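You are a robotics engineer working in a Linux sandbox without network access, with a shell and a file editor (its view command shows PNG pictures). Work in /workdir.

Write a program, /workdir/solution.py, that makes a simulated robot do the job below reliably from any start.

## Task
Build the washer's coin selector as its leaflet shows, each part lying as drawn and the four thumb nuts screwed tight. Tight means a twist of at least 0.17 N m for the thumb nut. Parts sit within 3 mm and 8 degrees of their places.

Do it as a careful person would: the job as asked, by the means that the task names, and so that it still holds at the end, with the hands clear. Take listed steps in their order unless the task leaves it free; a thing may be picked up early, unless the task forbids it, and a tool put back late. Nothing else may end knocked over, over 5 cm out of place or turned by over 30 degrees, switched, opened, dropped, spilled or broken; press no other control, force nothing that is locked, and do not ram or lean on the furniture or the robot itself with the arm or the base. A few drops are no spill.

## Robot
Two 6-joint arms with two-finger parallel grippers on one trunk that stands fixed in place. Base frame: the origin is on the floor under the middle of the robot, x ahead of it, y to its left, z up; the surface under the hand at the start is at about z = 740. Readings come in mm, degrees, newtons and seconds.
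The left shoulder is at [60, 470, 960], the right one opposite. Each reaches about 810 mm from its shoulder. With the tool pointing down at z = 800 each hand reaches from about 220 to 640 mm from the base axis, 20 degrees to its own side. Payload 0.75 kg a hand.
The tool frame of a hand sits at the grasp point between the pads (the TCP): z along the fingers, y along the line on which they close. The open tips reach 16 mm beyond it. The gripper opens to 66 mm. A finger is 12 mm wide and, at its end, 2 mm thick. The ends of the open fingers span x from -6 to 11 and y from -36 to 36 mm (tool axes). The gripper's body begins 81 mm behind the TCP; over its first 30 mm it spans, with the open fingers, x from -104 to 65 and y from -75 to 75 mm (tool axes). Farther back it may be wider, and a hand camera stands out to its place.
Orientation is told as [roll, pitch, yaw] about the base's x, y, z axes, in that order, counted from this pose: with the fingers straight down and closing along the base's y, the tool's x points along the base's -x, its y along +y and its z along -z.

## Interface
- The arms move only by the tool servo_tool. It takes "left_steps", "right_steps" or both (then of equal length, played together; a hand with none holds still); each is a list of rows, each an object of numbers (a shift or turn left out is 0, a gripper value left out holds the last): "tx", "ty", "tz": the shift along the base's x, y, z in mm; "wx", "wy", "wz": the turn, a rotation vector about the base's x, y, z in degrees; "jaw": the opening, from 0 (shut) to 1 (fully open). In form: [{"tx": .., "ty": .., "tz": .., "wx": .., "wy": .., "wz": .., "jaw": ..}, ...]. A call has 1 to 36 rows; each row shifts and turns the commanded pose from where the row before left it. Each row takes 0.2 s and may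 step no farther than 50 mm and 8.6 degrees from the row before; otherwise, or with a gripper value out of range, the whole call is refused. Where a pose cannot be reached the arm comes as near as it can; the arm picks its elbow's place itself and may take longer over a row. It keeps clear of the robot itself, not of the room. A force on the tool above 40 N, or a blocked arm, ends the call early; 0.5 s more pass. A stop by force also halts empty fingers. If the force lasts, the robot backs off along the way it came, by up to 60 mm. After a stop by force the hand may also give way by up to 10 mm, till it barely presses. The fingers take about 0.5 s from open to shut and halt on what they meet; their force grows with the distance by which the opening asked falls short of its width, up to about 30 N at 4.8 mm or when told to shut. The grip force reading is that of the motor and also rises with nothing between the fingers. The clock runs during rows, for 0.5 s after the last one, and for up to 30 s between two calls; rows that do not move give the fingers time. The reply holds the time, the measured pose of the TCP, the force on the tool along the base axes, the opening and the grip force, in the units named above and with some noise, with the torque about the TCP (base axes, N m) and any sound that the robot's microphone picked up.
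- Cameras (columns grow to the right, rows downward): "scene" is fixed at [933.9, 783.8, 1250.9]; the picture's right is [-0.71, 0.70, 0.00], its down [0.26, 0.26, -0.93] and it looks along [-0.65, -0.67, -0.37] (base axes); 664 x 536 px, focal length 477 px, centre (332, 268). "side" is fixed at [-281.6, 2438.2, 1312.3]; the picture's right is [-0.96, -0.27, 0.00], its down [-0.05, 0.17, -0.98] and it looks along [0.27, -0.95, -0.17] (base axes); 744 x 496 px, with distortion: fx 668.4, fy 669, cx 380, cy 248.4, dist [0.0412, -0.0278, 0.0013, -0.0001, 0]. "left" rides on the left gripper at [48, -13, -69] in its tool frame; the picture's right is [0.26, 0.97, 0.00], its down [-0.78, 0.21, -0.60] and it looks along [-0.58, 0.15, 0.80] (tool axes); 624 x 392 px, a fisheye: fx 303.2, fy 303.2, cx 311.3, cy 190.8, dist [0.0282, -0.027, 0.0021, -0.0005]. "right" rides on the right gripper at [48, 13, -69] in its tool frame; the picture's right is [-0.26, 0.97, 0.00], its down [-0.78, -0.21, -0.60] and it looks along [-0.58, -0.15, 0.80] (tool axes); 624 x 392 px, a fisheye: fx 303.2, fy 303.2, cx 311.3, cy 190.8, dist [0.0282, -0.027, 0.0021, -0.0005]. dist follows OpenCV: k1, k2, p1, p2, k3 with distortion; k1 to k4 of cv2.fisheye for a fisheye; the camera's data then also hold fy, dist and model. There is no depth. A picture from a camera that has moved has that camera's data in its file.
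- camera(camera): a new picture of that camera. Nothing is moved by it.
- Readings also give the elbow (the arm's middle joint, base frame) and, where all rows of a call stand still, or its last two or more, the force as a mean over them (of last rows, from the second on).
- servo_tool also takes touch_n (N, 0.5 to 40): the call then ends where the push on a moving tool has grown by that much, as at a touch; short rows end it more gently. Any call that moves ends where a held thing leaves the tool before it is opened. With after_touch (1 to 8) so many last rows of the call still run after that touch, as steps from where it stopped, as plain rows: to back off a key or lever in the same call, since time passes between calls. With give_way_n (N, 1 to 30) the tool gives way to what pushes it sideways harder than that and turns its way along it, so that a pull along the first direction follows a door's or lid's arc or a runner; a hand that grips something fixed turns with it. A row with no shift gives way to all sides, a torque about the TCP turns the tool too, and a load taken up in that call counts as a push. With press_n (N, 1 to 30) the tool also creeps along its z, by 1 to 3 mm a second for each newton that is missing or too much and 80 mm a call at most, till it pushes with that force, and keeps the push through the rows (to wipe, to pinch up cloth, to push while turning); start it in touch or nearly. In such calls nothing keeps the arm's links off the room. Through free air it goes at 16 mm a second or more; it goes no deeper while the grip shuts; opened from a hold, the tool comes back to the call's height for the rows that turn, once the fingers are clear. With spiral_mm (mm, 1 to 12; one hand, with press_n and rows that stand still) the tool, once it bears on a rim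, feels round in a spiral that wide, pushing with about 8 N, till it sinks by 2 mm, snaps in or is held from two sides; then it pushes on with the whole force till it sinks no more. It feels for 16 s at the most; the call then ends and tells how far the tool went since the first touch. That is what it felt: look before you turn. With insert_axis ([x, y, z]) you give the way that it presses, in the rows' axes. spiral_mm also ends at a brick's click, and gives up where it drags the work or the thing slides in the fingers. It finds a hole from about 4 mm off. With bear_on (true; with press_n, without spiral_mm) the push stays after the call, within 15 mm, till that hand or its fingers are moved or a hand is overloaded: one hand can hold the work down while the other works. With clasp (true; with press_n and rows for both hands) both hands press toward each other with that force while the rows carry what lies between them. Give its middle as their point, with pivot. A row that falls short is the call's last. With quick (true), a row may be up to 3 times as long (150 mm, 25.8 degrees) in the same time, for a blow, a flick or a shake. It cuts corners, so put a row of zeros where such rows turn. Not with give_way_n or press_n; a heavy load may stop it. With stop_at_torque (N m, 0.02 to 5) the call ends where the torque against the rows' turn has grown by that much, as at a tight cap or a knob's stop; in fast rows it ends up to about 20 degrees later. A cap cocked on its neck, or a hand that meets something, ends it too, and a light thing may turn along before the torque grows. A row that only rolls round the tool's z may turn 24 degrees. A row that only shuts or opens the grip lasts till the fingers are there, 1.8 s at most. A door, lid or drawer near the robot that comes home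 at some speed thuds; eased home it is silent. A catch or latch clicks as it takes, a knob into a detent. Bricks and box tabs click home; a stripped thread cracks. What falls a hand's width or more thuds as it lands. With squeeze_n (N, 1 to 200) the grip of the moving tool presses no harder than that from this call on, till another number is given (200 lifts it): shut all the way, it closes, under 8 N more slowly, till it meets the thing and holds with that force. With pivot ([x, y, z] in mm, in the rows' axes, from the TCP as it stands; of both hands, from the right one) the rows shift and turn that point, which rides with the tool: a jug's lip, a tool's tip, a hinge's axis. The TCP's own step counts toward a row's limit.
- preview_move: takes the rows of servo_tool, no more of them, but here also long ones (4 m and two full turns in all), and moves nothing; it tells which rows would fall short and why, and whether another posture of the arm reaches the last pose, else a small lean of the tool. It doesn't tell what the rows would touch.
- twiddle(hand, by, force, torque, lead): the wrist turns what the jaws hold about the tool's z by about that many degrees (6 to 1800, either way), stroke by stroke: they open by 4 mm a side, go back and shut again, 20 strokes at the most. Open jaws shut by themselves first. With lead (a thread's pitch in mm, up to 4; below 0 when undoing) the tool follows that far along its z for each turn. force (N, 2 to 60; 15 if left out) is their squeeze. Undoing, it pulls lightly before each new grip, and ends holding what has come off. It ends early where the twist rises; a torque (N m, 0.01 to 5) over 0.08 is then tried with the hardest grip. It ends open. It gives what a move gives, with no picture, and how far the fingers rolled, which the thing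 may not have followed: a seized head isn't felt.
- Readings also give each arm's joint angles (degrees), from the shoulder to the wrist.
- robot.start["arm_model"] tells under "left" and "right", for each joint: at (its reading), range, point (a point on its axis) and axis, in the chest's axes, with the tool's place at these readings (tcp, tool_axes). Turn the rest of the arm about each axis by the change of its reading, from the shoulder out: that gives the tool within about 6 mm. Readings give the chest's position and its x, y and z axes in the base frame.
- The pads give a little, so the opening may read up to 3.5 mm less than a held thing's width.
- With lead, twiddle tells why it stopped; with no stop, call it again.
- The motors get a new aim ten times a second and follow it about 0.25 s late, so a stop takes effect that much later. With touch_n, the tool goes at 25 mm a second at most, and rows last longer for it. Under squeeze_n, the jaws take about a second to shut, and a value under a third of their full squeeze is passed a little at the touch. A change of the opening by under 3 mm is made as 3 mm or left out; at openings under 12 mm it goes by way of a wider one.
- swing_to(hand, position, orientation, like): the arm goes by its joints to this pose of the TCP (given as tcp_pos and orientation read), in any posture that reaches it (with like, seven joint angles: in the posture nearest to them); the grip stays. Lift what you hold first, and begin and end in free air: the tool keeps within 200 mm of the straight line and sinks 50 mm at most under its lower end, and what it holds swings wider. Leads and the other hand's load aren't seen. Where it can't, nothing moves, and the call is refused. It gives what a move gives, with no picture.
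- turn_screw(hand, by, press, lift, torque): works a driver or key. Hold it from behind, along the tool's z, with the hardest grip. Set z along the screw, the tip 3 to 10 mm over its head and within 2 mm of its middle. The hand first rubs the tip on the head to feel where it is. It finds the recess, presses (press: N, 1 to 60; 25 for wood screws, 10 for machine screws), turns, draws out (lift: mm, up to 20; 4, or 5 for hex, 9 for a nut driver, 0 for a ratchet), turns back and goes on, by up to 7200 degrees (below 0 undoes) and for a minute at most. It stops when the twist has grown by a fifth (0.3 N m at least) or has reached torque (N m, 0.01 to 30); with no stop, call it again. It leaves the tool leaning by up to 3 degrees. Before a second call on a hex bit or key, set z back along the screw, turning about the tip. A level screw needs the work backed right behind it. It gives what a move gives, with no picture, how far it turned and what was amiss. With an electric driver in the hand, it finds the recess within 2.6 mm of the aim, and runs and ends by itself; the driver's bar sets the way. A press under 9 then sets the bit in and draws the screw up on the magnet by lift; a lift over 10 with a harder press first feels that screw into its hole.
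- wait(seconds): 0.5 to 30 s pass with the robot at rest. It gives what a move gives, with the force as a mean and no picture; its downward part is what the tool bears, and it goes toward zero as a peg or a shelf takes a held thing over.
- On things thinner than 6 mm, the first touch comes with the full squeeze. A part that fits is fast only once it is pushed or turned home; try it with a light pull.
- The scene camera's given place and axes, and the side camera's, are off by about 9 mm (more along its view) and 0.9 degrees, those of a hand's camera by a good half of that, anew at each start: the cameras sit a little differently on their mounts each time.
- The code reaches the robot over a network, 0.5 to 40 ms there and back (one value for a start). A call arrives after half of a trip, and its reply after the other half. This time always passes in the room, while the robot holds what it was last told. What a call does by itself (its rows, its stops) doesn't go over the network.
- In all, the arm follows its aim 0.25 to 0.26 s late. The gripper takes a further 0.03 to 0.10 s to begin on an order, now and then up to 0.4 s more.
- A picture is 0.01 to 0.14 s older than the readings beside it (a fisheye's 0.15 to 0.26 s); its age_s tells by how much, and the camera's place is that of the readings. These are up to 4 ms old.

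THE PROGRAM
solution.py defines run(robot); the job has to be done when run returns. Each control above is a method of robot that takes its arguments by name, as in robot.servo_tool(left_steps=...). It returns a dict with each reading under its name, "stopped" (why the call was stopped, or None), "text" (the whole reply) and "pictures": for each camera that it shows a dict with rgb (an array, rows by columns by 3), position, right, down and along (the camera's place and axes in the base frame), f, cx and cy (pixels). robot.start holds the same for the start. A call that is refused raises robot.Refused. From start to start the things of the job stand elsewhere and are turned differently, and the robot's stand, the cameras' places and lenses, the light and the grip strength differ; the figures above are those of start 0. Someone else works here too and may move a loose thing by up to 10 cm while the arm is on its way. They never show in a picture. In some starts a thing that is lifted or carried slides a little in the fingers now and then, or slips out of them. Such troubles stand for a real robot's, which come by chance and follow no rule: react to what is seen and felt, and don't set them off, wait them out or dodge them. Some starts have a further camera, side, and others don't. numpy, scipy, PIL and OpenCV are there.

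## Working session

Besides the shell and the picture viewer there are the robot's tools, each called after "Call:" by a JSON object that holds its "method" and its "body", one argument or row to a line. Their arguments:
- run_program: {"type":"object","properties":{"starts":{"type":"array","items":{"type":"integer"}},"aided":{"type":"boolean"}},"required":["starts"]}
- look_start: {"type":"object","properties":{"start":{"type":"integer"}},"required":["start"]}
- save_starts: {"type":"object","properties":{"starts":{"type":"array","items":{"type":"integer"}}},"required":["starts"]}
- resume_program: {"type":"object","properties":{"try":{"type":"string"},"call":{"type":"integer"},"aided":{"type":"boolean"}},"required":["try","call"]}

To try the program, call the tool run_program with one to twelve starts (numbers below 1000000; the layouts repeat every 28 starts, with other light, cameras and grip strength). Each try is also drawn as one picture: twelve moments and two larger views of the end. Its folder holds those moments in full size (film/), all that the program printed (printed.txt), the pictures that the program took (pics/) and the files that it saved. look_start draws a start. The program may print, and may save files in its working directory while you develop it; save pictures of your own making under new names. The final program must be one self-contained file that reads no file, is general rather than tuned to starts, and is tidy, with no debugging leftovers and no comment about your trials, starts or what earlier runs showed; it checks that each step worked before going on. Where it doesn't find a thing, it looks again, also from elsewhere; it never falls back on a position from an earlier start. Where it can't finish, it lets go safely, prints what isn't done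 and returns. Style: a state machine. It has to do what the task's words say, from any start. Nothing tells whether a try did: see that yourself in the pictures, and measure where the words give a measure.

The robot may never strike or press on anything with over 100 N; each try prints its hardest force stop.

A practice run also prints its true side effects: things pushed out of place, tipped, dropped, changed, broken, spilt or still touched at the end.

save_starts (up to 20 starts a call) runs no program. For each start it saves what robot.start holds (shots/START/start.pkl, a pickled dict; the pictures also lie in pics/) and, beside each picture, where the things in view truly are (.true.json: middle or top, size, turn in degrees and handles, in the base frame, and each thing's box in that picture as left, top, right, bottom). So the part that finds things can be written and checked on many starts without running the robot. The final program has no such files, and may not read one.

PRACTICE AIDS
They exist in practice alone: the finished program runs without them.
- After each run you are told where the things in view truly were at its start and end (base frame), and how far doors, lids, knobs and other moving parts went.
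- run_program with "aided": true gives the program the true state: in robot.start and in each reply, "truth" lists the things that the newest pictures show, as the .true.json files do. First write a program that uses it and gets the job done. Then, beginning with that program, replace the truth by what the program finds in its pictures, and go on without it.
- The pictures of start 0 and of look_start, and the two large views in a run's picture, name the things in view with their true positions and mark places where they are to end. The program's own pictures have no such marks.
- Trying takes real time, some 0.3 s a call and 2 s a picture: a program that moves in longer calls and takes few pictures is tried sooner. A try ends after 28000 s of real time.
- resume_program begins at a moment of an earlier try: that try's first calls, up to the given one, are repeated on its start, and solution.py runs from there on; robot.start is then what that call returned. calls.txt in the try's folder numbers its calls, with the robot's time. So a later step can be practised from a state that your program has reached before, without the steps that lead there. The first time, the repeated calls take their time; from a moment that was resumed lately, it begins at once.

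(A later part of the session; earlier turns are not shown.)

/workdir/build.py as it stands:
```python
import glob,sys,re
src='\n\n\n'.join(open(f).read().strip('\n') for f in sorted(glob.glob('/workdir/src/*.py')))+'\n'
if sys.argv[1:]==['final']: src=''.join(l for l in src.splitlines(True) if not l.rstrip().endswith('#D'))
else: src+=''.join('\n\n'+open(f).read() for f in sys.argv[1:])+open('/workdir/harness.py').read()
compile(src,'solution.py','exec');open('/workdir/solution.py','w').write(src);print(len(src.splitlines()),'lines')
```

```bash
cd /workdir && cat dev.py | head -20; (timeout 500 python3 mock.py 0.05 5 14 > /tmp/m1.out 2>&1 &) ; timeout 500 python3 mock.py 0.15 6 > /tmp/m2.out 2>&1; sleep 5; cut -c1-500 /tmp/m1.out | tail -30; echo ----; cut -c1-500 /tmp/m2.out | sort | uniq -c | sort -rn | head -20
```

```text
"""exec the sources into this namespace + drawing helpers"""
import glob as _g, pickle, json, time, sys, glob
from scipy.optimize import least_squares
for _f in sorted(_g.glob('/workdir/src/*.py')): exec(compile(open(_f).read(),_f,'exec'))
np.set_printoptions(precision=2,suppress=True,linewidth=200)
def save(f,im): cv2.imwrite(f,np.ascontiguousarray(im[...,::-1]))
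def loadpic(f):
    p=json.load(open(f.replace('.png','.json'))); p['rgb']=cv2.imread(f)[...,::-1].copy(); return p
def camT(p): return pose(Rotation.from_matrix(np.array([p['right'],p['down'],p['along']]).T).as_matrix(),p['position'])
def overlay(pic,items,z=2,crop=None,size=None,text=None,r=1.0):
    if crop is not None:
        (u,v),half=crop;z=size/(2*half);o=np.array([u-half,v-half])
        im=cv2.warpAffine(pic.rgb,np.array([[z,0,-o[0]*z],[0,z,-o[1]*z]]),(size,size),flags=cv2.INTER_CUBIC)
    else:
        o=np.array([-.5+.5/z]*2);im=cv2.resize(pic.rgb,None,fx=z,fy=z,interpolation=cv2.INTER_CUBIC)
    for shape,T in items:
        _,px,_,sil=pic.trace(shape,T)
        for p,s in zip(px,sil): cv2.circle(im,tuple(int(a) for a in (p-o)*z*16),int(16*r),(255,0,255) if s else (0,255,255),-1,cv2.LINE_AA,4)
    im=np.ascontiguousarray(im[::-1,::-1])
    if text:
The roller has slipped out of the fingers.
A nut is tight: it has taken a twist of 0.28 N m.
A nut is tight: it has taken a twist of 0.29 N m.
A nut is tight: it has taken a twist of 0.28 N m.
A nut is tight: it has taken a twist of 0.36 N m.
The coin selector is built.
5 741 32 Counter({'choose': 34, 'carry': 30, 'approach': 25, 'line_up': 24, 'grasp': 24, 'insert': 22, 'check': 19, 'put_home': 18, 'nip_up': 8, 'nip': 8, 'slid?': 6, 'set_down': 6, 'peck': 6, 'start_nut': 4, 'stroke': 4, 'turn_nut': 4, 'slipped': 2, 'inspect': 2, 'search': 1, 'find_plate': 1, 'finish': 1})
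Traceback (most recent call last):
  File "/workdir/mock.py", line 44, in <module>
    random.seed(n);r=Mock(n);job=r.job=Job(r);w,_=full(n);w.calibration.arms=job.arms;job.world=w;w.calibration.add=lambda *a:0;job.arm=job.arms[0];t0=time.time()
                                                  ~~~~^^^
  File "/workdir/t8.py", line 15, in full
    c.append(((0 if th.kind.is_round else abs(wrap(heading(R[:,0])-heading(th.T[:,0]))))+(1 if th.kind.is_round else .05)*angle(R[:,2],out),R))
                                              ^^^^
NameError: name 'wrap' is not defined
----
      4 A move was stopped: force
      2 The nut has slipped out of the fingers.
      2 A nut is tight: it has taken a twist of 0.33 N m.
      1 The short ramp has slipped out of the fingers.
      1 The roller has slipped out of the fingers.
      1 The long ramp has slipped out of the fingers.
      1 The lever has slipped out of the fingers.
      1 The coin selector is built.
      1 A nut is tight: it has taken a twist of 0.29 N m.
      1 A nut is tight: it has taken a twist of 0.28 N m.
      1 6 1488 83 Counter({'choose': 93, 'approach': 67, 'carry': 64, 'line_up': 59, 'grasp': 51, 'insert': 32, 'check': 27, 'set_down': 22, 'slid?': 22, 'put_home': 19, 'give_up_hold': 15, 'give': 15, 'turn_nut': 15, 'slipped': 12, 'peck': 11, 'nip_up': 9, 'start_nut': 8, 'stroke': 8, 'nip': 8, 'search': 6, 'find_plate': 6, 'hindered': 4, 'doubt_nut': 4, 'doubt': 4, 'aside': 2, 'inspect': 2, 'finish': 1})
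```

```bash
cd /workdir && echo 'def wrap(d): return (d+180)%360-180' >> dev.py && timeout 300 python3 mock.py 0.05 14 2>&1 | tail -2 | cut -c1-300; python3 build.py final && cp -r src src_bak9 && cp solution.py final_v9.py; python3 -c "print([(n, n%28) for n in (118,130,126,129,132,135,136,124,139,117,125,133)])"
```

```text
The coin selector is built.
14 798 101 Counter({'choose': 38, 'carry': 31, 'approach': 28, 'line_up': 28, 'grasp': 26, 'insert': 22, 'check': 20, 'put_home': 18, 'peck': 8, 'nip_up': 8, 'nip': 8, 'slid?': 7, 'set_down': 6, 'start_nut': 4, 'stroke': 4, 'turn_nut': 4, 'give_up_hold': 3, 'give': 3, 'slipped': 2, 'inspect': 2, 'se
2530 lines
[(118, 6), (130, 18), (126, 14), (129, 17), (132, 20), (135, 23), (136, 24), (124, 12), (139, 27), (117, 5), (125, 13), (133, 21)]
```

Call:
{"method": "run_program", "body": {
  "starts": [118,130,126,129,132,135,136,124,139,117,125,133],
  "aided": false
}}

```text
start 118: the program ran to its end; ended at 1265 s after 828 calls; force stops 0; side effects: none; picture: runs/039_start118/film.png
truly, at the start (base frame, mm): long coin ramp middle [524.0, -256.0, 758.0], turned -101.0 degrees; short coin ramp middle [592.0, -445.0, 758.0], turned 151.0 degrees; parting wedge middle [345.0, -128.0, 758.0], turned 90.0 degrees; brake magnet middle [366.0, -78.0, 758.0], turned 166.0 degrees; gauge roller middle [620.0, -383.0, 758.0], turned 23.0 degrees; bounce anvil middle [439.0, -396.0, 758.0], turned -125.0 degrees; coin cradle middle [621.0, -162.0, 758.0], turned 160.0 degrees; return lever middle [351.0, -301.0, 758.0], turned -53.0 degrees; counting switch middle [522.0, -129.0, 758.0], turned -29.0 degrees; selector cover middle [590.0, 275.0, 776.0], turned -90.0 degrees; cover spacer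 middle [380.0, 136.0, 759.0], turned -117.0 degrees; cover spacer middle [565.0, 120.0, 759.0], turned 66.0 degrees; cover spacer middle [410.0, 308.0, 759.0], turned 35.0 degrees; cover spacer middle [388.0, 440.0, 759.0], turned 0.0 degrees; thumb nut middle [421.0, -20.0, 757.0], turned 124.0 degrees; thumb nut middle [642.0, 67.0, 757.0], turned 167.0 degrees
truly, at the end (base frame, mm): long coin ramp middle [563.0, 34.0, 768.0], turned -105.0 degrees; short coin ramp middle [522.0, -37.0, 768.0], turned -73.0 degrees; parting wedge middle [487.0, 1.0, 768.0], turned -90.0 degrees; brake magnet middle [588.0, -6.0, 768.0], turned 31.0 degrees; gauge roller middle [564.0, -34.0, 768.0], turned 79.0 degrees; bounce anvil middle [546.0, -82.0, 768.0], turned -91.0 degrees; coin cradle middle [522.0, 24.0, 768.0], turned -90.0 degrees; return lever middle [527.0, 88.0, 768.0], turned -91.0 degrees; counting switch middle [489.0, -45.0, 768.0], turned -91.0 degrees; selector cover middle [534.0, 1.0, 788.0], turned -91.0 degrees; cover spacer middle [587.0, -83.0, 769.0], turned -162.0 degrees; cover spacer middle [588.0, 83.0, 769.0], turned 141.0 degrees; cover spacer middle [482.0, 84.0, 769.0], turned -130.0 degrees; cover spacer middle [481.0, -81.0, 769.0], turned 11.0 degrees; thumb nut middle [421.0, -20.0, 757.0], turned 124.0 degrees; thumb nut middle [642.0, 67.0, 757.0], turned 167.0 degrees
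Not done: nut not fitted, nut not fitted, nut not fitted, nut not tight

start 130: the program ran to its end; ended at 2573 s after 1547 calls; force stops 0; side effects: none; picture: runs/039_start130/film.png
truly, at the start (base frame, mm): long coin ramp middle [614.0, -92.0, 758.0], turned -177.0 degrees; short coin ramp middle [594.0, -380.0, 758.0], turned 133.0 degrees; parting wedge middle [633.0, 41.0, 758.0], turned -130.0 degrees; brake magnet middle [410.0, -29.0, 758.0], turned 46.0 degrees; gauge roller middle [580.0, -243.0, 758.0], turned -36.0 degrees; bounce anvil middle [640.0, -296.0, 758.0], turned -96.0 degrees; coin cradle middle [479.0, -153.0, 758.0], turned 82.0 degrees; return lever middle [372.0, -248.0, 758.0], turned 149.0 degrees; counting switch middle [434.0, 43.0, 758.0], turned 123.0 degrees; selector cover middle [590.0, 325.0, 776.0], turned -90.0 degrees; cover spacer middle [457.0, -69.0, 759.0], turned 61.0 degrees; cover spacer middle [380.0, 38.0, 759.0], turned 102.0 degrees; cover spacer middle [357.0, 325.0, 759.0], turned -22.0 degrees; cover spacer middle [467.0, 482.0, 759.0], turned -12.0 degrees; thumb nut middle [421.0, 270.0, 757.0], turned 171.0 degrees; thumb nut middle [436.0, 95.0, 757.0], turned -130.0 degrees
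truly, at the end (base frame, mm): long coin ramp middle [557.0, 87.0, 768.0], turned 77.0 degrees; short coin ramp middle [518.0, 14.0, 768.0], turned 109.0 degrees; parting wedge middle [482.0, 53.0, 768.0], turned -90.0 degrees; brake magnet middle [583.0, 47.0, 768.0], turned 117.0 degrees; gauge roller middle [560.0, 19.0, 768.0], turned 51.0 degrees; bounce anvil middle [543.0, -29.0, 768.0], turned -90.0 degrees; coin cradle middle [516.0, 75.0, 768.0], turned -89.0 degrees; return lever middle [521.0, 140.0, 768.0], turned -89.0 degrees; counting switch middle [485.0, 7.0, 768.0], turned -89.0 degrees; selector cover middle [529.0, 52.0, 788.0], turned -90.0 degrees; cover spacer middle [477.0, -30.0, 769.0], turned -170.0 degrees; cover spacer middle [584.0, -30.0, 769.0], turned 65.0 degrees; cover spacer middle [582.0, 136.0, 769.0], turned 113.0 degrees; cover spacer middle [476.0, 136.0, 769.0], turned -41.0 degrees; thumb nut middle [583.0, -30.0, 787.0], turned -40.0 degrees; thumb nut middle [477.0, -31.0, 787.0], turned 148.0 degrees
A nut is tight: it has taken a twist of 0.29 N m.
A nut is tight: it has taken a twist of 0.26 N m.
A nut is tight: it has taken a twist of 0.30 N m.
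A nut is tight: it has taken a twist of 0.30 N m.
The coin selector is built.

start 126: the program ran to its end; ended at 2241 s after 1263 calls; force stops 0; side effects: none; picture: runs/039_start126/film.png
truly, at the start (base frame, mm): long coin ramp middle [411.0, -285.0, 758.0], turned -150.0 degrees; short coin ramp middle [357.0, -414.0, 758.0], turned 114.0 degrees; parting wedge middle [302.0, -274.0, 758.0], turned -164.0 degrees; brake magnet middle [614.0, -274.0, 758.0], turned 75.0 degrees; gauge roller middle [472.0, -385.0, 758.0], turned -12.0 degrees; bounce anvil middle [533.0, -378.0, 758.0], turned -41.0 degrees; coin cradle middle [605.0, -227.0, 758.0], turned -57.0 degrees; return lever middle [633.0, -431.0, 749.0], turned 90.0 degrees; counting switch middle [558.0, -282.0, 758.0], turned 67.0 degrees; selector cover middle [540.0, 225.0, 776.0], turned -90.0 degrees; cover spacer middle [382.0, -20.0, 759.0], turned -114.0 degrees; cover spacer middle [338.0, -5.0, 759.0], turned -31.0 degrees; cover spacer middle [444.0, 257.0, 759.0], turned -55.0 degrees; cover spacer middle [390.0, 408.0, 746.0], turned -177.0 degrees; thumb nut middle [349.0, 194.0, 757.0], turned -15.0 degrees; thumb nut middle [291.0, 89.0, 757.0], turned 101.0 degrees
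truly, at the end (base frame, mm): long coin ramp middle [508.0, -15.0, 768.0], turned 76.0 degrees; short coin ramp middle [467.0, -87.0, 768.0], turned 108.0 degrees; parting wedge middle [432.0, -49.0, 768.0], turned -90.0 degrees; brake magnet middle [532.0, -55.0, 768.0], turned 60.0 degrees; gauge roller middle [509.0, -83.0, 768.0], turned -87.0 degrees; bounce anvil middle [491.0, -131.0, 768.0], turned 90.0 degrees; coin cradle middle [466.0, -26.0, 768.0], turned -91.0 degrees; return lever middle [472.0, 39.0, 768.0], turned -90.0 degrees; counting switch middle [435.0, -94.0, 768.0], turned -90.0 degrees; selector cover middle [479.0, -49.0, 788.0], turned -90.0 degrees; cover spacer middle [426.0, -132.0, 769.0], turned -110.0 degrees; cover spacer middle [532.0, -132.0, 769.0], turned 174.0 degrees; cover spacer middle [427.0, 35.0, 769.0], turned -100.0 degrees; cover spacer middle [533.0, 34.0, 769.0], turned -173.0 degrees; thumb nut middle [426.0, -131.0, 787.0], turned -150.0 degrees; thumb nut middle [532.0, -132.0, 787.0], turned 152.0 degrees
A nut is tight: it has taken a twist of 0.26 N m.
A nut is tight: it has taken a twist of 0.27 N m.
A nut is tight: it has taken a twist of 0.28 N m.
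A nut is tight: it has taken a twist of 0.27 N m.
The coin selector is built.

start 129: the program ran to its end; ended at 214 s after 131 calls; force stops 0; side effects: none; picture: runs/039_start129/film.png
truly, at the start (base frame, mm): long coin ramp middle [385.0, -156.0, 758.0], turned 28.0 degrees; short coin ramp middle [328.0, -242.0, 758.0], turned -171.0 degrees; parting wedge middle [327.0, 114.0, 758.0], turned 114.0 degrees; brake magnet middle [633.0, 28.0, 747.0], turned 89.0 degrees; gauge roller middle [490.0, -346.0, 758.0], turned 91.0 degrees; bounce anvil middle [414.0, -261.0, 758.0], turned 151.0 degrees; coin cradle middle [344.0, 4.0, 758.0], turned 163.0 degrees; return lever middle [353.0, -299.0, 758.0], turned -179.0 degrees; counting switch middle [642.0, -169.0, 749.0], turned -91.0 degrees; selector cover middle [540.0, 325.0, 776.0], turned -90.0 degrees; cover spacer middle [286.0, 141.0, 759.0], turned 141.0 degrees; cover spacer middle [326.0, 65.0, 759.0], turned 178.0 degrees; cover spacer middle [387.0, 328.0, 759.0], turned 64.0 degrees; cover spacer middle [426.0, 513.0, 746.0], turned 1.0 degrees; thumb nut middle [348.0, -98.0, 757.0], turned -15.0 degrees; thumb nut middle [372.0, 163.0, 757.0], turned -52.0 degrees
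truly, at the end (base frame, mm): long coin ramp middle [385.0, -156.0, 758.0], turned 28.0 degrees; short coin ramp middle [328.0, -242.0, 758.0], turned -171.0 degrees; parting wedge middle [327.0, 114.0, 758.0], turned 114.0 degrees; brake magnet middle [633.0, 28.0, 747.0], turned 89.0 degrees; gauge roller middle [490.0, -346.0, 758.0], turned 91.0 degrees; bounce anvil middle [414.0, -261.0, 758.0], turned 151.0 degrees; coin cradle middle [344.0, 4.0, 758.0], turned 163.0 degrees; return lever middle [353.0, -299.0, 758.0], turned -179.0 degrees; counting switch middle [642.0, -169.0, 749.0], turned -91.0 degrees; selector cover middle [540.0, 325.0, 776.0], turned -90.0 degrees; cover spacer middle [286.0, 141.0, 759.0], turned 141.0 degrees; cover spacer middle [326.0, 65.0, 759.0], turned 178.0 degrees; cover spacer middle [387.0, 328.0, 759.0], turned 64.0 degrees; cover spacer middle [426.0, 513.0, 746.0], turned 1.0 degrees; thumb nut middle [348.0, -98.0, 757.0], turned -15.0 degrees; thumb nut middle [372.0, 163.0, 757.0], turned -52.0 degrees
Not done: roller not fitted, short ramp not fitted, long ramp not fitted, anvil not fitted, magnet not fitted, wedge not fitted, switch not fitted, lever not fitted, cradle not fitted, spacer not fitted, spacer not fitted, spacer not fitted, spacer not fitted, cover not fitted, nut not fitted, nut not fitted, nut not fitted, nut not fitted

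start 132: the program ran to its end; ended at 2429 s after 1396 calls; force stops 0; side effects: none; picture: runs/039_start132/film.png
truly, at the start (base frame, mm): long coin ramp middle [601.0, -234.0, 758.0], turned 39.0 degrees; short coin ramp middle [585.0, -496.0, 758.0], turned 3.0 degrees; parting wedge middle [316.0, -349.0, 758.0], turned -107.0 degrees; brake magnet middle [304.0, -191.0, 758.0], turned -28.0 degrees; gauge roller middle [444.0, -489.0, 758.0], turned -64.0 degrees; bounce anvil middle [595.0, -452.0, 758.0], turned -96.0 degrees; coin cradle middle [312.0, -42.0, 758.0], turned -22.0 degrees; return lever middle [351.0, -412.0, 758.0], turned -159.0 degrees; counting switch middle [382.0, -341.0, 758.0], turned 162.0 degrees; selector cover middle [540.0, 175.0, 776.0], turned -90.0 degrees; cover spacer middle [374.0, -71.0, 759.0], turned 29.0 degrees; cover spacer middle [385.0, -133.0, 759.0], turned 57.0 degrees; cover spacer middle [287.0, 288.0, 759.0], turned -12.0 degrees; cover spacer middle [404.0, 261.0, 759.0], turned -31.0 degrees; thumb nut middle [644.0, 78.0, 746.0], turned 97.0 degrees; thumb nut middle [639.0, -89.0, 746.0], turned -92.0 degrees
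truly, at the end (base frame, mm): long coin ramp middle [510.0, -67.0, 768.0], turned 78.0 degrees; short coin ramp middle [472.0, -139.0, 768.0], turned -70.0 degrees; parting wedge middle [436.0, -101.0, 768.0], turned -89.0 degrees; brake magnet middle [536.0, -104.0, 768.0], turned 69.0 degrees; gauge roller middle [513.0, -133.0, 768.0], turned 87.0 degrees; bounce anvil middle [497.0, -181.0, 768.0], turned -90.0 degrees; coin cradle middle [469.0, -77.0, 768.0], turned -89.0 degrees; return lever middle [473.0, -13.0, 768.0], turned -88.0 degrees; counting switch middle [439.0, -147.0, 768.0], turned -89.0 degrees; selector cover middle [483.0, -100.0, 788.0], turned 91.0 degrees; cover spacer middle [432.0, -184.0, 769.0], turned -136.0 degrees; cover spacer middle [538.0, -182.0, 769.0], turned 28.0 degrees; cover spacer middle [429.0, -18.0, 769.0], turned -92.0 degrees; cover spacer middle [534.0, -16.0, 769.0], turned 144.0 degrees; thumb nut middle [428.0, -18.0, 787.0], turned 31.0 degrees; thumb nut middle [432.0, -184.0, 787.0], turned 159.0 degrees
The spacer has slipped out of the fingers.
A nut is tight: it has taken a twist of 0.27 N m.
A nut is tight: it has taken a twist of 0.26 N m.
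A nut is tight: it has taken a twist of 0.30 N m.
A nut is tight: it has taken a twist of 0.28 N m.
The coin selector is built.

start 135: the program ran to its end; ended at 2106 s after 1166 calls; force stops 0; side effects: none; picture: runs/039_start135/film.png
truly, at the start (base frame, mm): long coin ramp middle [351.0, -216.0, 758.0], turned 148.0 degrees; short coin ramp middle [390.0, -358.0, 758.0], turned -62.0 degrees; parting wedge middle [581.0, -43.0, 747.0], turned 37.0 degrees; brake magnet middle [610.0, 77.0, 747.0], turned 99.0 degrees; gauge roller middle [370.0, -413.0, 758.0], turned -2.0 degrees; bounce anvil middle [417.0, -304.0, 758.0], turned -49.0 degrees; coin cradle middle [550.0, -111.0, 758.0], turned -176.0 degrees; return lever middle [435.0, -443.0, 758.0], turned -49.0 degrees; counting switch middle [445.0, -198.0, 758.0], turned -136.0 degrees; selector cover middle [490.0, 275.0, 776.0], turned -90.0 degrees; cover spacer middle [299.0, 159.0, 759.0], turned 2.0 degrees; cover spacer middle [300.0, 68.0, 759.0], turned 17.0 degrees; cover spacer middle [370.0, 290.0, 759.0], turned -90.0 degrees; cover spacer middle [297.0, 359.0, 759.0], turned 12.0 degrees; thumb nut middle [293.0, -66.0, 757.0], turned -68.0 degrees; thumb nut middle [273.0, 245.0, 757.0], turned -117.0 degrees
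truly, at the end (base frame, mm): long coin ramp middle [455.0, 38.0, 768.0], turned 79.0 degrees; short coin ramp middle [418.0, -35.0, 768.0], turned -70.0 degrees; parting wedge middle [381.0, 3.0, 768.0], turned -88.0 degrees; brake magnet middle [482.0, 0.0, 768.0], turned 64.0 degrees; gauge roller middle [460.0, -29.0, 768.0], turned -106.0 degrees; bounce anvil middle [443.0, -78.0, 768.0], turned 91.0 degrees; coin cradle middle [414.0, 26.0, 768.0], turned -88.0 degrees; return lever middle [417.0, 90.0, 768.0], turned -88.0 degrees; counting switch middle [386.0, -44.0, 768.0], turned -88.0 degrees; selector cover middle [428.0, 4.0, 788.0], turned 92.0 degrees; cover spacer middle [373.0, 85.0, 769.0], turned 7.0 degrees; cover spacer middle [485.0, -78.0, 769.0], turned -83.0 degrees; cover spacer middle [479.0, 89.0, 769.0], turned 43.0 degrees; cover spacer middle [379.0, -81.0, 769.0], turned 77.0 degrees; thumb nut middle [485.0, -77.0, 787.0], turned 146.0 degrees; thumb nut middle [373.0, 85.0, 787.0], turned 13.0 degrees
A nut is tight: it has taken a twist of 0.26 N m.
A nut is tight: it has taken a twist of 0.27 N m.
A nut is tight: it has taken a twist of 0.26 N m.
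A nut is tight: it has taken a twist of 0.26 N m.
The coin selector is built.

start 136: the program ran to its end; ended at 2536 s after 1539 calls; force stops 0; side effects: none; picture: runs/039_start136/film.png
truly, at the start (base frame, mm): long coin ramp middle [353.0, -90.0, 758.0], turned -47.0 degrees; short coin ramp middle [602.0, -453.0, 758.0], turned 175.0 degrees; parting wedge middle [389.0, -306.0, 758.0], turned 102.0 degrees; brake magnet middle [640.0, -177.0, 747.0], turned -89.0 degrees; gauge roller middle [611.0, -418.0, 758.0], turned -88.0 degrees; bounce anvil middle [504.0, -498.0, 758.0], turned 15.0 degrees; coin cradle middle [305.0, -284.0, 758.0], turned 47.0 degrees; return lever middle [388.0, -421.0, 758.0], turned -125.0 degrees; counting switch middle [665.0, -236.0, 747.0], turned -179.0 degrees; selector cover middle [540.0, 225.0, 776.0], turned -90.0 degrees; cover spacer middle [445.0, 163.0, 759.0], turned 8.0 degrees; cover spacer middle [412.0, 77.0, 759.0], turned -40.0 degrees; cover spacer middle [396.0, 235.0, 759.0], turned 5.0 degrees; cover spacer middle [406.0, 366.0, 759.0], turned -80.0 degrees; thumb nut middle [580.0, 18.0, 757.0], turned -99.0 degrees; thumb nut middle [317.0, 39.0, 757.0], turned 100.0 degrees
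truly, at the end (base frame, mm): long coin ramp middle [507.0, -16.0, 768.0], turned 75.0 degrees; short coin ramp middle [465.0, -86.0, 768.0], turned -73.0 degrees; parting wedge middle [432.0, -47.0, 768.0], turned -91.0 degrees; brake magnet middle [532.0, -55.0, 768.0], turned 107.0 degrees; gauge roller middle [507.0, -83.0, 768.0], turned -61.0 degrees; bounce anvil middle [488.0, -130.0, 768.0], turned -91.0 degrees; coin cradle middle [465.0, -25.0, 768.0], turned -91.0 degrees; return lever middle [473.0, 39.0, 768.0], turned -91.0 degrees; counting switch middle [433.0, -93.0, 768.0], turned -92.0 degrees; selector cover middle [478.0, -48.0, 788.0], turned -91.0 degrees; cover spacer middle [533.0, 33.0, 769.0], turned 140.0 degrees; cover spacer middle [529.0, -133.0, 769.0], turned -25.0 degrees; cover spacer middle [427.0, 37.0, 769.0], turned 137.0 degrees; cover spacer middle [423.0, -130.0, 769.0], turned 69.0 degrees; thumb nut middle [529.0, -132.0, 787.0], turned 123.0 degrees; thumb nut middle [423.0, -130.0, 787.0], turned 105.0 degrees
A nut is tight: it has taken a twist of 0.27 N m.
A nut is tight: it has taken a twist of 0.29 N m.
A nut is tight: it has taken a twist of 0.34 N m.
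A nut is tight: it has taken a twist of 0.30 N m.
The coin selector is built.

start 124: the program ran to its end; ended at 2252 s after 1310 calls; force stops 0; side effects: none; picture: runs/039_start124/film.png
truly, at the start (base frame, mm): long coin ramp middle [622.0, 174.0, 756.0], turned 43.0 degrees; short coin ramp middle [505.0, -251.0, 758.0], turned -113.0 degrees; parting wedge middle [631.0, 36.0, 752.0], turned 116.0 degrees; brake magnet middle [566.0, -152.0, 758.0], turned -62.0 degrees; gauge roller middle [322.0, -260.0, 758.0], turned -148.0 degrees; bounce anvil middle [360.0, -302.0, 758.0], turned -44.0 degrees; coin cradle middle [299.0, -21.0, 758.0], turned 90.0 degrees; return lever middle [424.0, -242.0, 758.0], turned 23.0 degrees; counting switch middle [311.0, 33.0, 758.0], turned -131.0 degrees; selector cover middle [540.0, 325.0, 776.0], turned -90.0 degrees; cover spacer middle [329.0, -81.0, 759.0], turned -78.0 degrees; cover spacer middle [444.0, 242.0, 759.0], turned 52.0 degrees; cover spacer middle [375.0, 329.0, 759.0], turned 123.0 degrees; cover spacer middle [450.0, 384.0, 759.0], turned -49.0 degrees; thumb nut middle [384.0, 291.0, 757.0], turned 93.0 degrees; thumb nut middle [346.0, -41.0, 757.0], turned 16.0 degrees
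truly, at the end (base frame, mm): long coin ramp middle [511.0, 84.0, 768.0], turned -104.0 degrees; short coin ramp middle [471.0, 12.0, 768.0], turned -72.0 degrees; parting wedge middle [436.0, 51.0, 768.0], turned -91.0 degrees; brake magnet middle [536.0, 44.0, 768.0], turned 143.0 degrees; gauge roller middle [513.0, 17.0, 768.0], turned 152.0 degrees; bounce anvil middle [494.0, -31.0, 768.0], turned 90.0 degrees; coin cradle middle [470.0, 74.0, 768.0], turned -90.0 degrees; return lever middle [475.0, 138.0, 768.0], turned -90.0 degrees; counting switch middle [439.0, 5.0, 768.0], turned -90.0 degrees; selector cover middle [483.0, 50.0, 788.0], turned 90.0 degrees; cover spacer middle [535.0, -33.0, 769.0], turned 55.0 degrees; cover spacer middle [429.0, 134.0, 769.0], turned 52.0 degrees; cover spacer middle [536.0, 133.0, 769.0], turned -42.0 degrees; cover spacer middle [429.0, -32.0, 769.0], turned -155.0 degrees; thumb nut middle [536.0, 134.0, 787.0], turned -8.0 degrees; thumb nut middle [536.0, -32.0, 787.0], turned 39.0 degrees
A nut is tight: it has taken a twist of 0.28 N m.
A nut is tight: it has taken a twist of 0.26 N m.
A nut is tight: it has taken a twist of 0.29 N m.
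A nut is tight: it has taken a twist of 0.26 N m.
The coin selector is built.

start 139: the program ran to its end; ended at 2133 s after 1223 calls; force stops 0; side effects: none; picture: runs/039_start139/film.png
truly, at the start (base frame, mm): long coin ramp middle [396.0, -207.0, 758.0], turned -164.0 degrees; short coin ramp middle [521.0, -389.0, 758.0], turned -32.0 degrees; parting wedge middle [602.0, -231.0, 747.0], turned 23.0 degrees; brake magnet middle [274.0, -98.0, 758.0], turned 48.0 degrees; gauge roller middle [382.0, -412.0, 758.0], turned 34.0 degrees; bounce anvil middle [429.0, -403.0, 758.0], turned -87.0 degrees; coin cradle middle [536.0, 136.0, 758.0], turned 16.0 degrees; return lever middle [321.0, -342.0, 758.0], turned -7.0 degrees; counting switch middle [552.0, -60.0, 758.0], turned 137.0 degrees; selector cover middle [490.0, 275.0, 776.0], turned -90.0 degrees; cover spacer middle [276.0, 104.0, 759.0], turned -80.0 degrees; cover spacer middle [341.0, 48.0, 759.0], turned 52.0 degrees; cover spacer middle [580.0, 314.0, 748.0], turned 81.0 degrees; cover spacer middle [278.0, 336.0, 759.0], turned -150.0 degrees; thumb nut middle [307.0, -24.0, 757.0], turned 89.0 degrees; thumb nut middle [333.0, 150.0, 757.0], turned 86.0 degrees
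truly, at the end (base frame, mm): long coin ramp middle [461.0, 32.0, 768.0], turned 75.0 degrees; short coin ramp middle [420.0, -39.0, 768.0], turned 107.0 degrees; parting wedge middle [386.0, 0.0, 768.0], turned -90.0 degrees; brake magnet middle [485.0, -7.0, 768.0], turned 142.0 degrees; gauge roller middle [462.0, -35.0, 768.0], turned 31.0 degrees; bounce anvil middle [443.0, -83.0, 768.0], turned -91.0 degrees; coin cradle middle [419.0, 23.0, 768.0], turned -91.0 degrees; return lever middle [426.0, 86.0, 768.0], turned -90.0 degrees; counting switch middle [387.0, -46.0, 768.0], turned -91.0 degrees; selector cover middle [433.0, -1.0, 788.0], turned -91.0 degrees; cover spacer middle [484.0, -85.0, 769.0], turned 161.0 degrees; cover spacer middle [378.0, -83.0, 769.0], turned 63.0 degrees; cover spacer middle [487.0, 81.0, 769.0], turned 178.0 degrees; cover spacer middle [381.0, 83.0, 769.0], turned 69.0 degrees; thumb nut middle [484.0, -85.0, 787.0], turned 135.0 degrees; thumb nut middle [381.0, 83.0, 787.0], turned 37.0 degrees
A nut is tight: it has taken a twist of 0.26 N m.
A nut is tight: it has taken a twist of 0.26 N m.
A nut is tight: it has taken a twist of 0.35 N m.
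A nut is tight: it has taken a twist of 0.30 N m.
The coin selector is built.

start 117: the program ran to its end; ended at 2328 s after 1340 calls; force stops 0; side effects: none; picture: runs/039_start117/film.png
truly, at the start (base frame, mm): long coin ramp middle [369.0, -147.0, 758.0], turned -145.0 degrees; short coin ramp middle [396.0, -284.0, 758.0], turned 169.0 degrees; parting wedge middle [313.0, 111.0, 758.0], turned 136.0 degrees; brake magnet middle [546.0, -80.0, 758.0], turned -85.0 degrees; gauge roller middle [598.0, -251.0, 758.0], turned -14.0 degrees; bounce anvil middle [569.0, -372.0, 758.0], turned -16.0 degrees; coin cradle middle [634.0, -136.0, 747.0], turned -96.0 degrees; return lever middle [613.0, -328.0, 758.0], turned 96.0 degrees; counting switch middle [472.0, -203.0, 758.0], turned -118.0 degrees; selector cover middle [540.0, 325.0, 776.0], turned -90.0 degrees; cover spacer middle [299.0, -20.0, 759.0], turned -136.0 degrees; cover spacer middle [342.0, 52.0, 759.0], turned 157.0 degrees; cover spacer middle [311.0, 320.0, 759.0], turned 139.0 degrees; cover spacer middle [390.0, 397.0, 759.0], turned -113.0 degrees; thumb nut middle [383.0, 84.0, 757.0], turned 161.0 degrees; thumb nut middle [385.0, 152.0, 757.0], turned 37.0 degrees
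truly, at the end (base frame, mm): long coin ramp middle [510.0, 83.0, 768.0], turned -105.0 degrees; short coin ramp middle [470.0, 12.0, 768.0], turned 108.0 degrees; parting wedge middle [435.0, 51.0, 768.0], turned -91.0 degrees; brake magnet middle [535.0, 43.0, 768.0], turned -21.0 degrees; gauge roller middle [512.0, 16.0, 768.0], turned 18.0 degrees; bounce anvil middle [494.0, -32.0, 768.0], turned -91.0 degrees; coin cradle middle [469.0, 74.0, 768.0], turned -90.0 degrees; return lever middle [475.0, 137.0, 768.0], turned -90.0 degrees; counting switch middle [437.0, 4.0, 768.0], turned -90.0 degrees; selector cover middle [483.0, 50.0, 788.0], turned 89.0 degrees; cover spacer middle [428.0, -33.0, 769.0], turned 42.0 degrees; cover spacer middle [535.0, -34.0, 769.0], turned -158.0 degrees; cover spacer middle [536.0, 132.0, 769.0], turned -92.0 degrees; cover spacer middle [430.0, 134.0, 769.0], turned 37.0 degrees; thumb nut middle [430.0, 133.0, 787.0], turned -85.0 degrees; thumb nut middle [534.0, -34.0, 787.0], turned -24.0 degrees
A nut is tight: it has taken a twist of 0.29 N m.
A nut is tight: it has taken a twist of 0.27 N m.
A nut is tight: it has taken a twist of 0.30 N m.
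A nut is tight: it has taken a twist of 0.48 N m.
The coin selector is built.

start 125: the program ran to its end; ended at 2376 s after 1453 calls; force stops 0; side effects: none; picture: runs/039_start125/film.png
truly, at the start (base frame, mm): long coin ramp middle [335.0, -52.0, 758.0], turned -114.0 degrees; short coin ramp middle [604.0, -297.0, 758.0], turned -115.0 degrees; parting wedge middle [582.0, -110.0, 758.0], turned -175.0 degrees; brake magnet middle [387.0, -57.0, 758.0], turned 52.0 degrees; gauge roller middle [479.0, -380.0, 758.0], turned -22.0 degrees; bounce anvil middle [524.0, -375.0, 758.0], turned 44.0 degrees; coin cradle middle [643.0, -174.0, 747.0], turned 10.0 degrees; return lever middle [409.0, -300.0, 758.0], turned -170.0 degrees; counting switch middle [403.0, -177.0, 758.0], turned 15.0 degrees; selector cover middle [540.0, 325.0, 776.0], turned -90.0 degrees; cover spacer middle [607.0, 118.0, 759.0], turned -146.0 degrees; cover spacer middle [318.0, 243.0, 759.0], turned -27.0 degrees; cover spacer middle [427.0, 324.0, 759.0], turned -146.0 degrees; cover spacer middle [329.0, 458.0, 759.0], turned 102.0 degrees; thumb nut middle [308.0, 126.0, 757.0], turned -122.0 degrees; thumb nut middle [365.0, 19.0, 757.0], turned -143.0 degrees
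truly, at the end (base frame, mm): long coin ramp middle [513.0, 86.0, 768.0], turned -104.0 degrees; short coin ramp middle [472.0, 15.0, 768.0], turned -73.0 degrees; parting wedge middle [437.0, 53.0, 768.0], turned -92.0 degrees; brake magnet middle [538.0, 46.0, 768.0], turned 127.0 degrees; gauge roller middle [514.0, 19.0, 768.0], turned -114.0 degrees; bounce anvil middle [496.0, -30.0, 768.0], turned -91.0 degrees; coin cradle middle [471.0, 76.0, 768.0], turned -91.0 degrees; return lever middle [477.0, 140.0, 768.0], turned -91.0 degrees; counting switch middle [440.0, 8.0, 768.0], turned -90.0 degrees; selector cover middle [484.0, 52.0, 788.0], turned 89.0 degrees; cover spacer middle [430.0, -30.0, 769.0], turned 145.0 degrees; cover spacer middle [432.0, 137.0, 769.0], turned 107.0 degrees; cover spacer middle [537.0, -30.0, 769.0], turned -23.0 degrees; cover spacer middle [538.0, 135.0, 769.0], turned -141.0 degrees; thumb nut middle [538.0, 135.0, 787.0], turned 58.0 degrees; thumb nut middle [536.0, -31.0, 787.0], turned -135.0 degrees
A nut is tight: it has taken a twist of 0.26 N m.
A nut is tight: it has taken a twist of 0.32 N m.
A nut is tight: it has taken a twist of 0.32 N m.
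A nut is tight: it has taken a twist of 0.29 N m.
The coin selector is built.

start 133: the program ran to its end; ended at 2202 s after 1267 calls; force stops 0; side effects: none; picture: runs/039_start133/film.png
truly, at the start (base frame, mm): long coin ramp middle [626.0, -123.0, 755.0], turned 128.0 degrees; short coin ramp middle [357.0, -418.0, 758.0], turned -139.0 degrees; parting wedge middle [371.0, -224.0, 758.0], turned -13.0 degrees; brake magnet middle [633.0, -184.0, 747.0], turned 8.0 degrees; gauge roller middle [419.0, -459.0, 758.0], turned -172.0 degrees; bounce anvil middle [442.0, -341.0, 758.0], turned 89.0 degrees; coin cradle middle [591.0, -301.0, 758.0], turned 82.0 degrees; return lever middle [487.0, -502.0, 757.0], turned 22.0 degrees; counting switch middle [381.0, 32.0, 758.0], turned 94.0 degrees; selector cover middle [540.0, 225.0, 776.0], turned -90.0 degrees; cover spacer middle [396.0, -37.0, 759.0], turned -70.0 degrees; cover spacer middle [506.0, 78.0, 759.0], turned -42.0 degrees; cover spacer middle [389.0, 256.0, 759.0], turned 149.0 degrees; cover spacer middle [407.0, 386.0, 759.0], turned -156.0 degrees; thumb nut middle [376.0, -156.0, 757.0], turned -147.0 degrees; thumb nut middle [337.0, -8.0, 757.0], turned 176.0 degrees
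truly, at the end (base frame, mm): long coin ramp middle [510.0, -18.0, 768.0], turned 75.0 degrees; short coin ramp middle [469.0, -88.0, 768.0], turned 107.0 degrees; parting wedge middle [435.0, -49.0, 768.0], turned -91.0 degrees; brake magnet middle [535.0, -57.0, 768.0], turned 10.0 degrees; gauge roller middle [511.0, -85.0, 768.0], turned -31.0 degrees; bounce anvil middle [492.0, -133.0, 768.0], turned -91.0 degrees; coin cradle middle [468.0, -27.0, 768.0], turned -90.0 degrees; return lever middle [474.0, 37.0, 768.0], turned -91.0 degrees; counting switch middle [436.0, -96.0, 768.0], turned -90.0 degrees; selector cover middle [481.0, -50.0, 788.0], turned -91.0 degrees; cover spacer middle [534.0, -134.0, 769.0], turned -51.0 degrees; cover spacer middle [428.0, -133.0, 769.0], turned -132.0 degrees; cover spacer middle [536.0, 32.0, 769.0], turned 166.0 degrees; cover spacer middle [430.0, 33.0, 769.0], turned 114.0 degrees; thumb nut middle [428.0, -133.0, 787.0], turned 4.0 degrees; thumb nut middle [534.0, -134.0, 787.0], turned -130.0 degrees
A nut is tight: it has taken a twist of 0.33 N m.
A nut is tight: it has taken a twist of 0.30 N m.
A nut is tight: it has taken a twist of 0.25 N m.
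A nut is tight: it has taken a twist of 0.32 N m.
The coin selector is built.
```

```bash
cd /workdir; ls runs/039_start118 runs/039_start129; ls runs/039_start129/pics | head -8; ls runs/039_start129/pics | wc -l;  ls runs/039_start118/pics | wc -l; cut -c1-160 runs/039_start129/calls.txt | head -50; echo; tail -70 runs/039_start118/calls.txt | cut -c1-200
```

```text
runs/039_start118:
calls.txt
film
film.png
pics
printed.txt
solution.py

runs/039_start129:
calls.txt
film
film.png
pics
printed.txt
solution.py
000_left.json
000_left.png
000_right.json
000_right.png
000_scene.json
000_scene.png
000_side.json
000_side.png
134
620
1 0.8 s swing_to
2 3.9 s servo_tool
3 4.6 s swing_to
4 6.9 s servo_tool
5 7.4 s camera
6 9.0 s servo_tool
7 9.5 s camera
8 11.0 s servo_tool
9 11.5 s camera
10 14.2 s servo_tool
11 14.8 s camera
12 16.9 s servo_tool
13 17.4 s camera
14 19.9 s servo_tool
15 20.4 s camera
16 22.4 s servo_tool
17 22.9 s camera
18 25.4 s servo_tool
19 25.9 s camera
20 31.0 s servo_tool
21 31.5 s camera
22 33.0 s servo_tool
23 33.5 s camera
24 35.1 s servo_tool
25 35.6 s camera
26 38.3 s servo_tool
27 38.8 s camera
28 40.9 s servo_tool
29 41.4 s camera
30 43.8 s servo_tool
31 44.3 s camera
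32 46.2 s servo_tool
33 46.7 s camera
34 49.2 s servo_tool
35 49.8 s camera
36 54.3 s servo_tool
37 54.8 s camera
38 58.2 s servo_tool
39 58.7 s camera
40 64.3 s servo_tool
41 64.8 s camera
42 68.4 s servo_tool
43 68.9 s camera
44 72.7 s servo_tool
45 73.2 s camera
46 75.3 s servo_tool
47 75.8 s camera
48 77.4 s servo_tool
49 77.9 s camera
50 79.4 s servo_tool

759 1168.7 s swing_to
760 1170.0 s swing_to
761 1170.5 s camera
762 1171.3 s swing_to
763 1171.8 s camera
764 1172.8 s servo_tool
765 1174.3 s servo_tool
766 1174.9 s camera
767 1177.8 s servo_tool
768 1178.4 s camera
769 1179.3 s swing_to
770 1180.6 s swing_to
771 1181.1 s camera
772 1182.0 s swing_to
773 1183.3 s swing_to
774 1183.8 s camera
775 1184.8 s swing_to
776 1186.0 s swing_to
777 1186.6 s camera
778 1187.5 s swing_to
779 1188.0 s camera
780 1192.1 s servo_tool
781 1192.6 s camera
782 1193.7 s servo_tool
783 1196.4 s servo_tool
784 1197.0 s camera
785 1203.9 s servo_tool
786 1204.4 s camera
787 1210.0 s servo_tool
788 1210.5 s camera
789 1211.9 s servo_tool
790 1212.7 s swing_to
791 1214.0 s swing_to
792 1214.5 s camera
793 1215.3 s swing_to
794 1216.6 s swing_to
795 1217.2 s camera
796 1218.0 s swing_to
797 1218.5 s camera
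798 1219.5 s servo_tool
799 1221.0 s servo_tool
800 1221.6 s camera
801 1227.6 s servo_tool
802 1228.1 s camera
803 1229.1 s swing_to
804 1230.4 s swing_to
805 1230.9 s camera
806 1231.9 s swing_to
807 1233.2 s swing_to
808 1233.7 s camera
809 1234.7 s swing_to
810 1236.0 s swing_to
811 1236.5 s camera
812 1237.5 s swing_to
813 1238.8 s swing_to
814 1239.3 s camera
815 1240.2 s swing_to
816 1241.5 s swing_to
817 1242.0 s camera
818 1243.0 s swing_to
819 1243.5 s camera
820 1247.0 s servo_tool
821 1247.5 s camera
822 1248.6 s servo_tool
823 1251.2 s servo_tool
824 1251.7 s camera
825 1259.2 s servo_tool
826 1259.8 s camera
827 1264.3 s servo_tool
828 1265.2 s servo_tool
```

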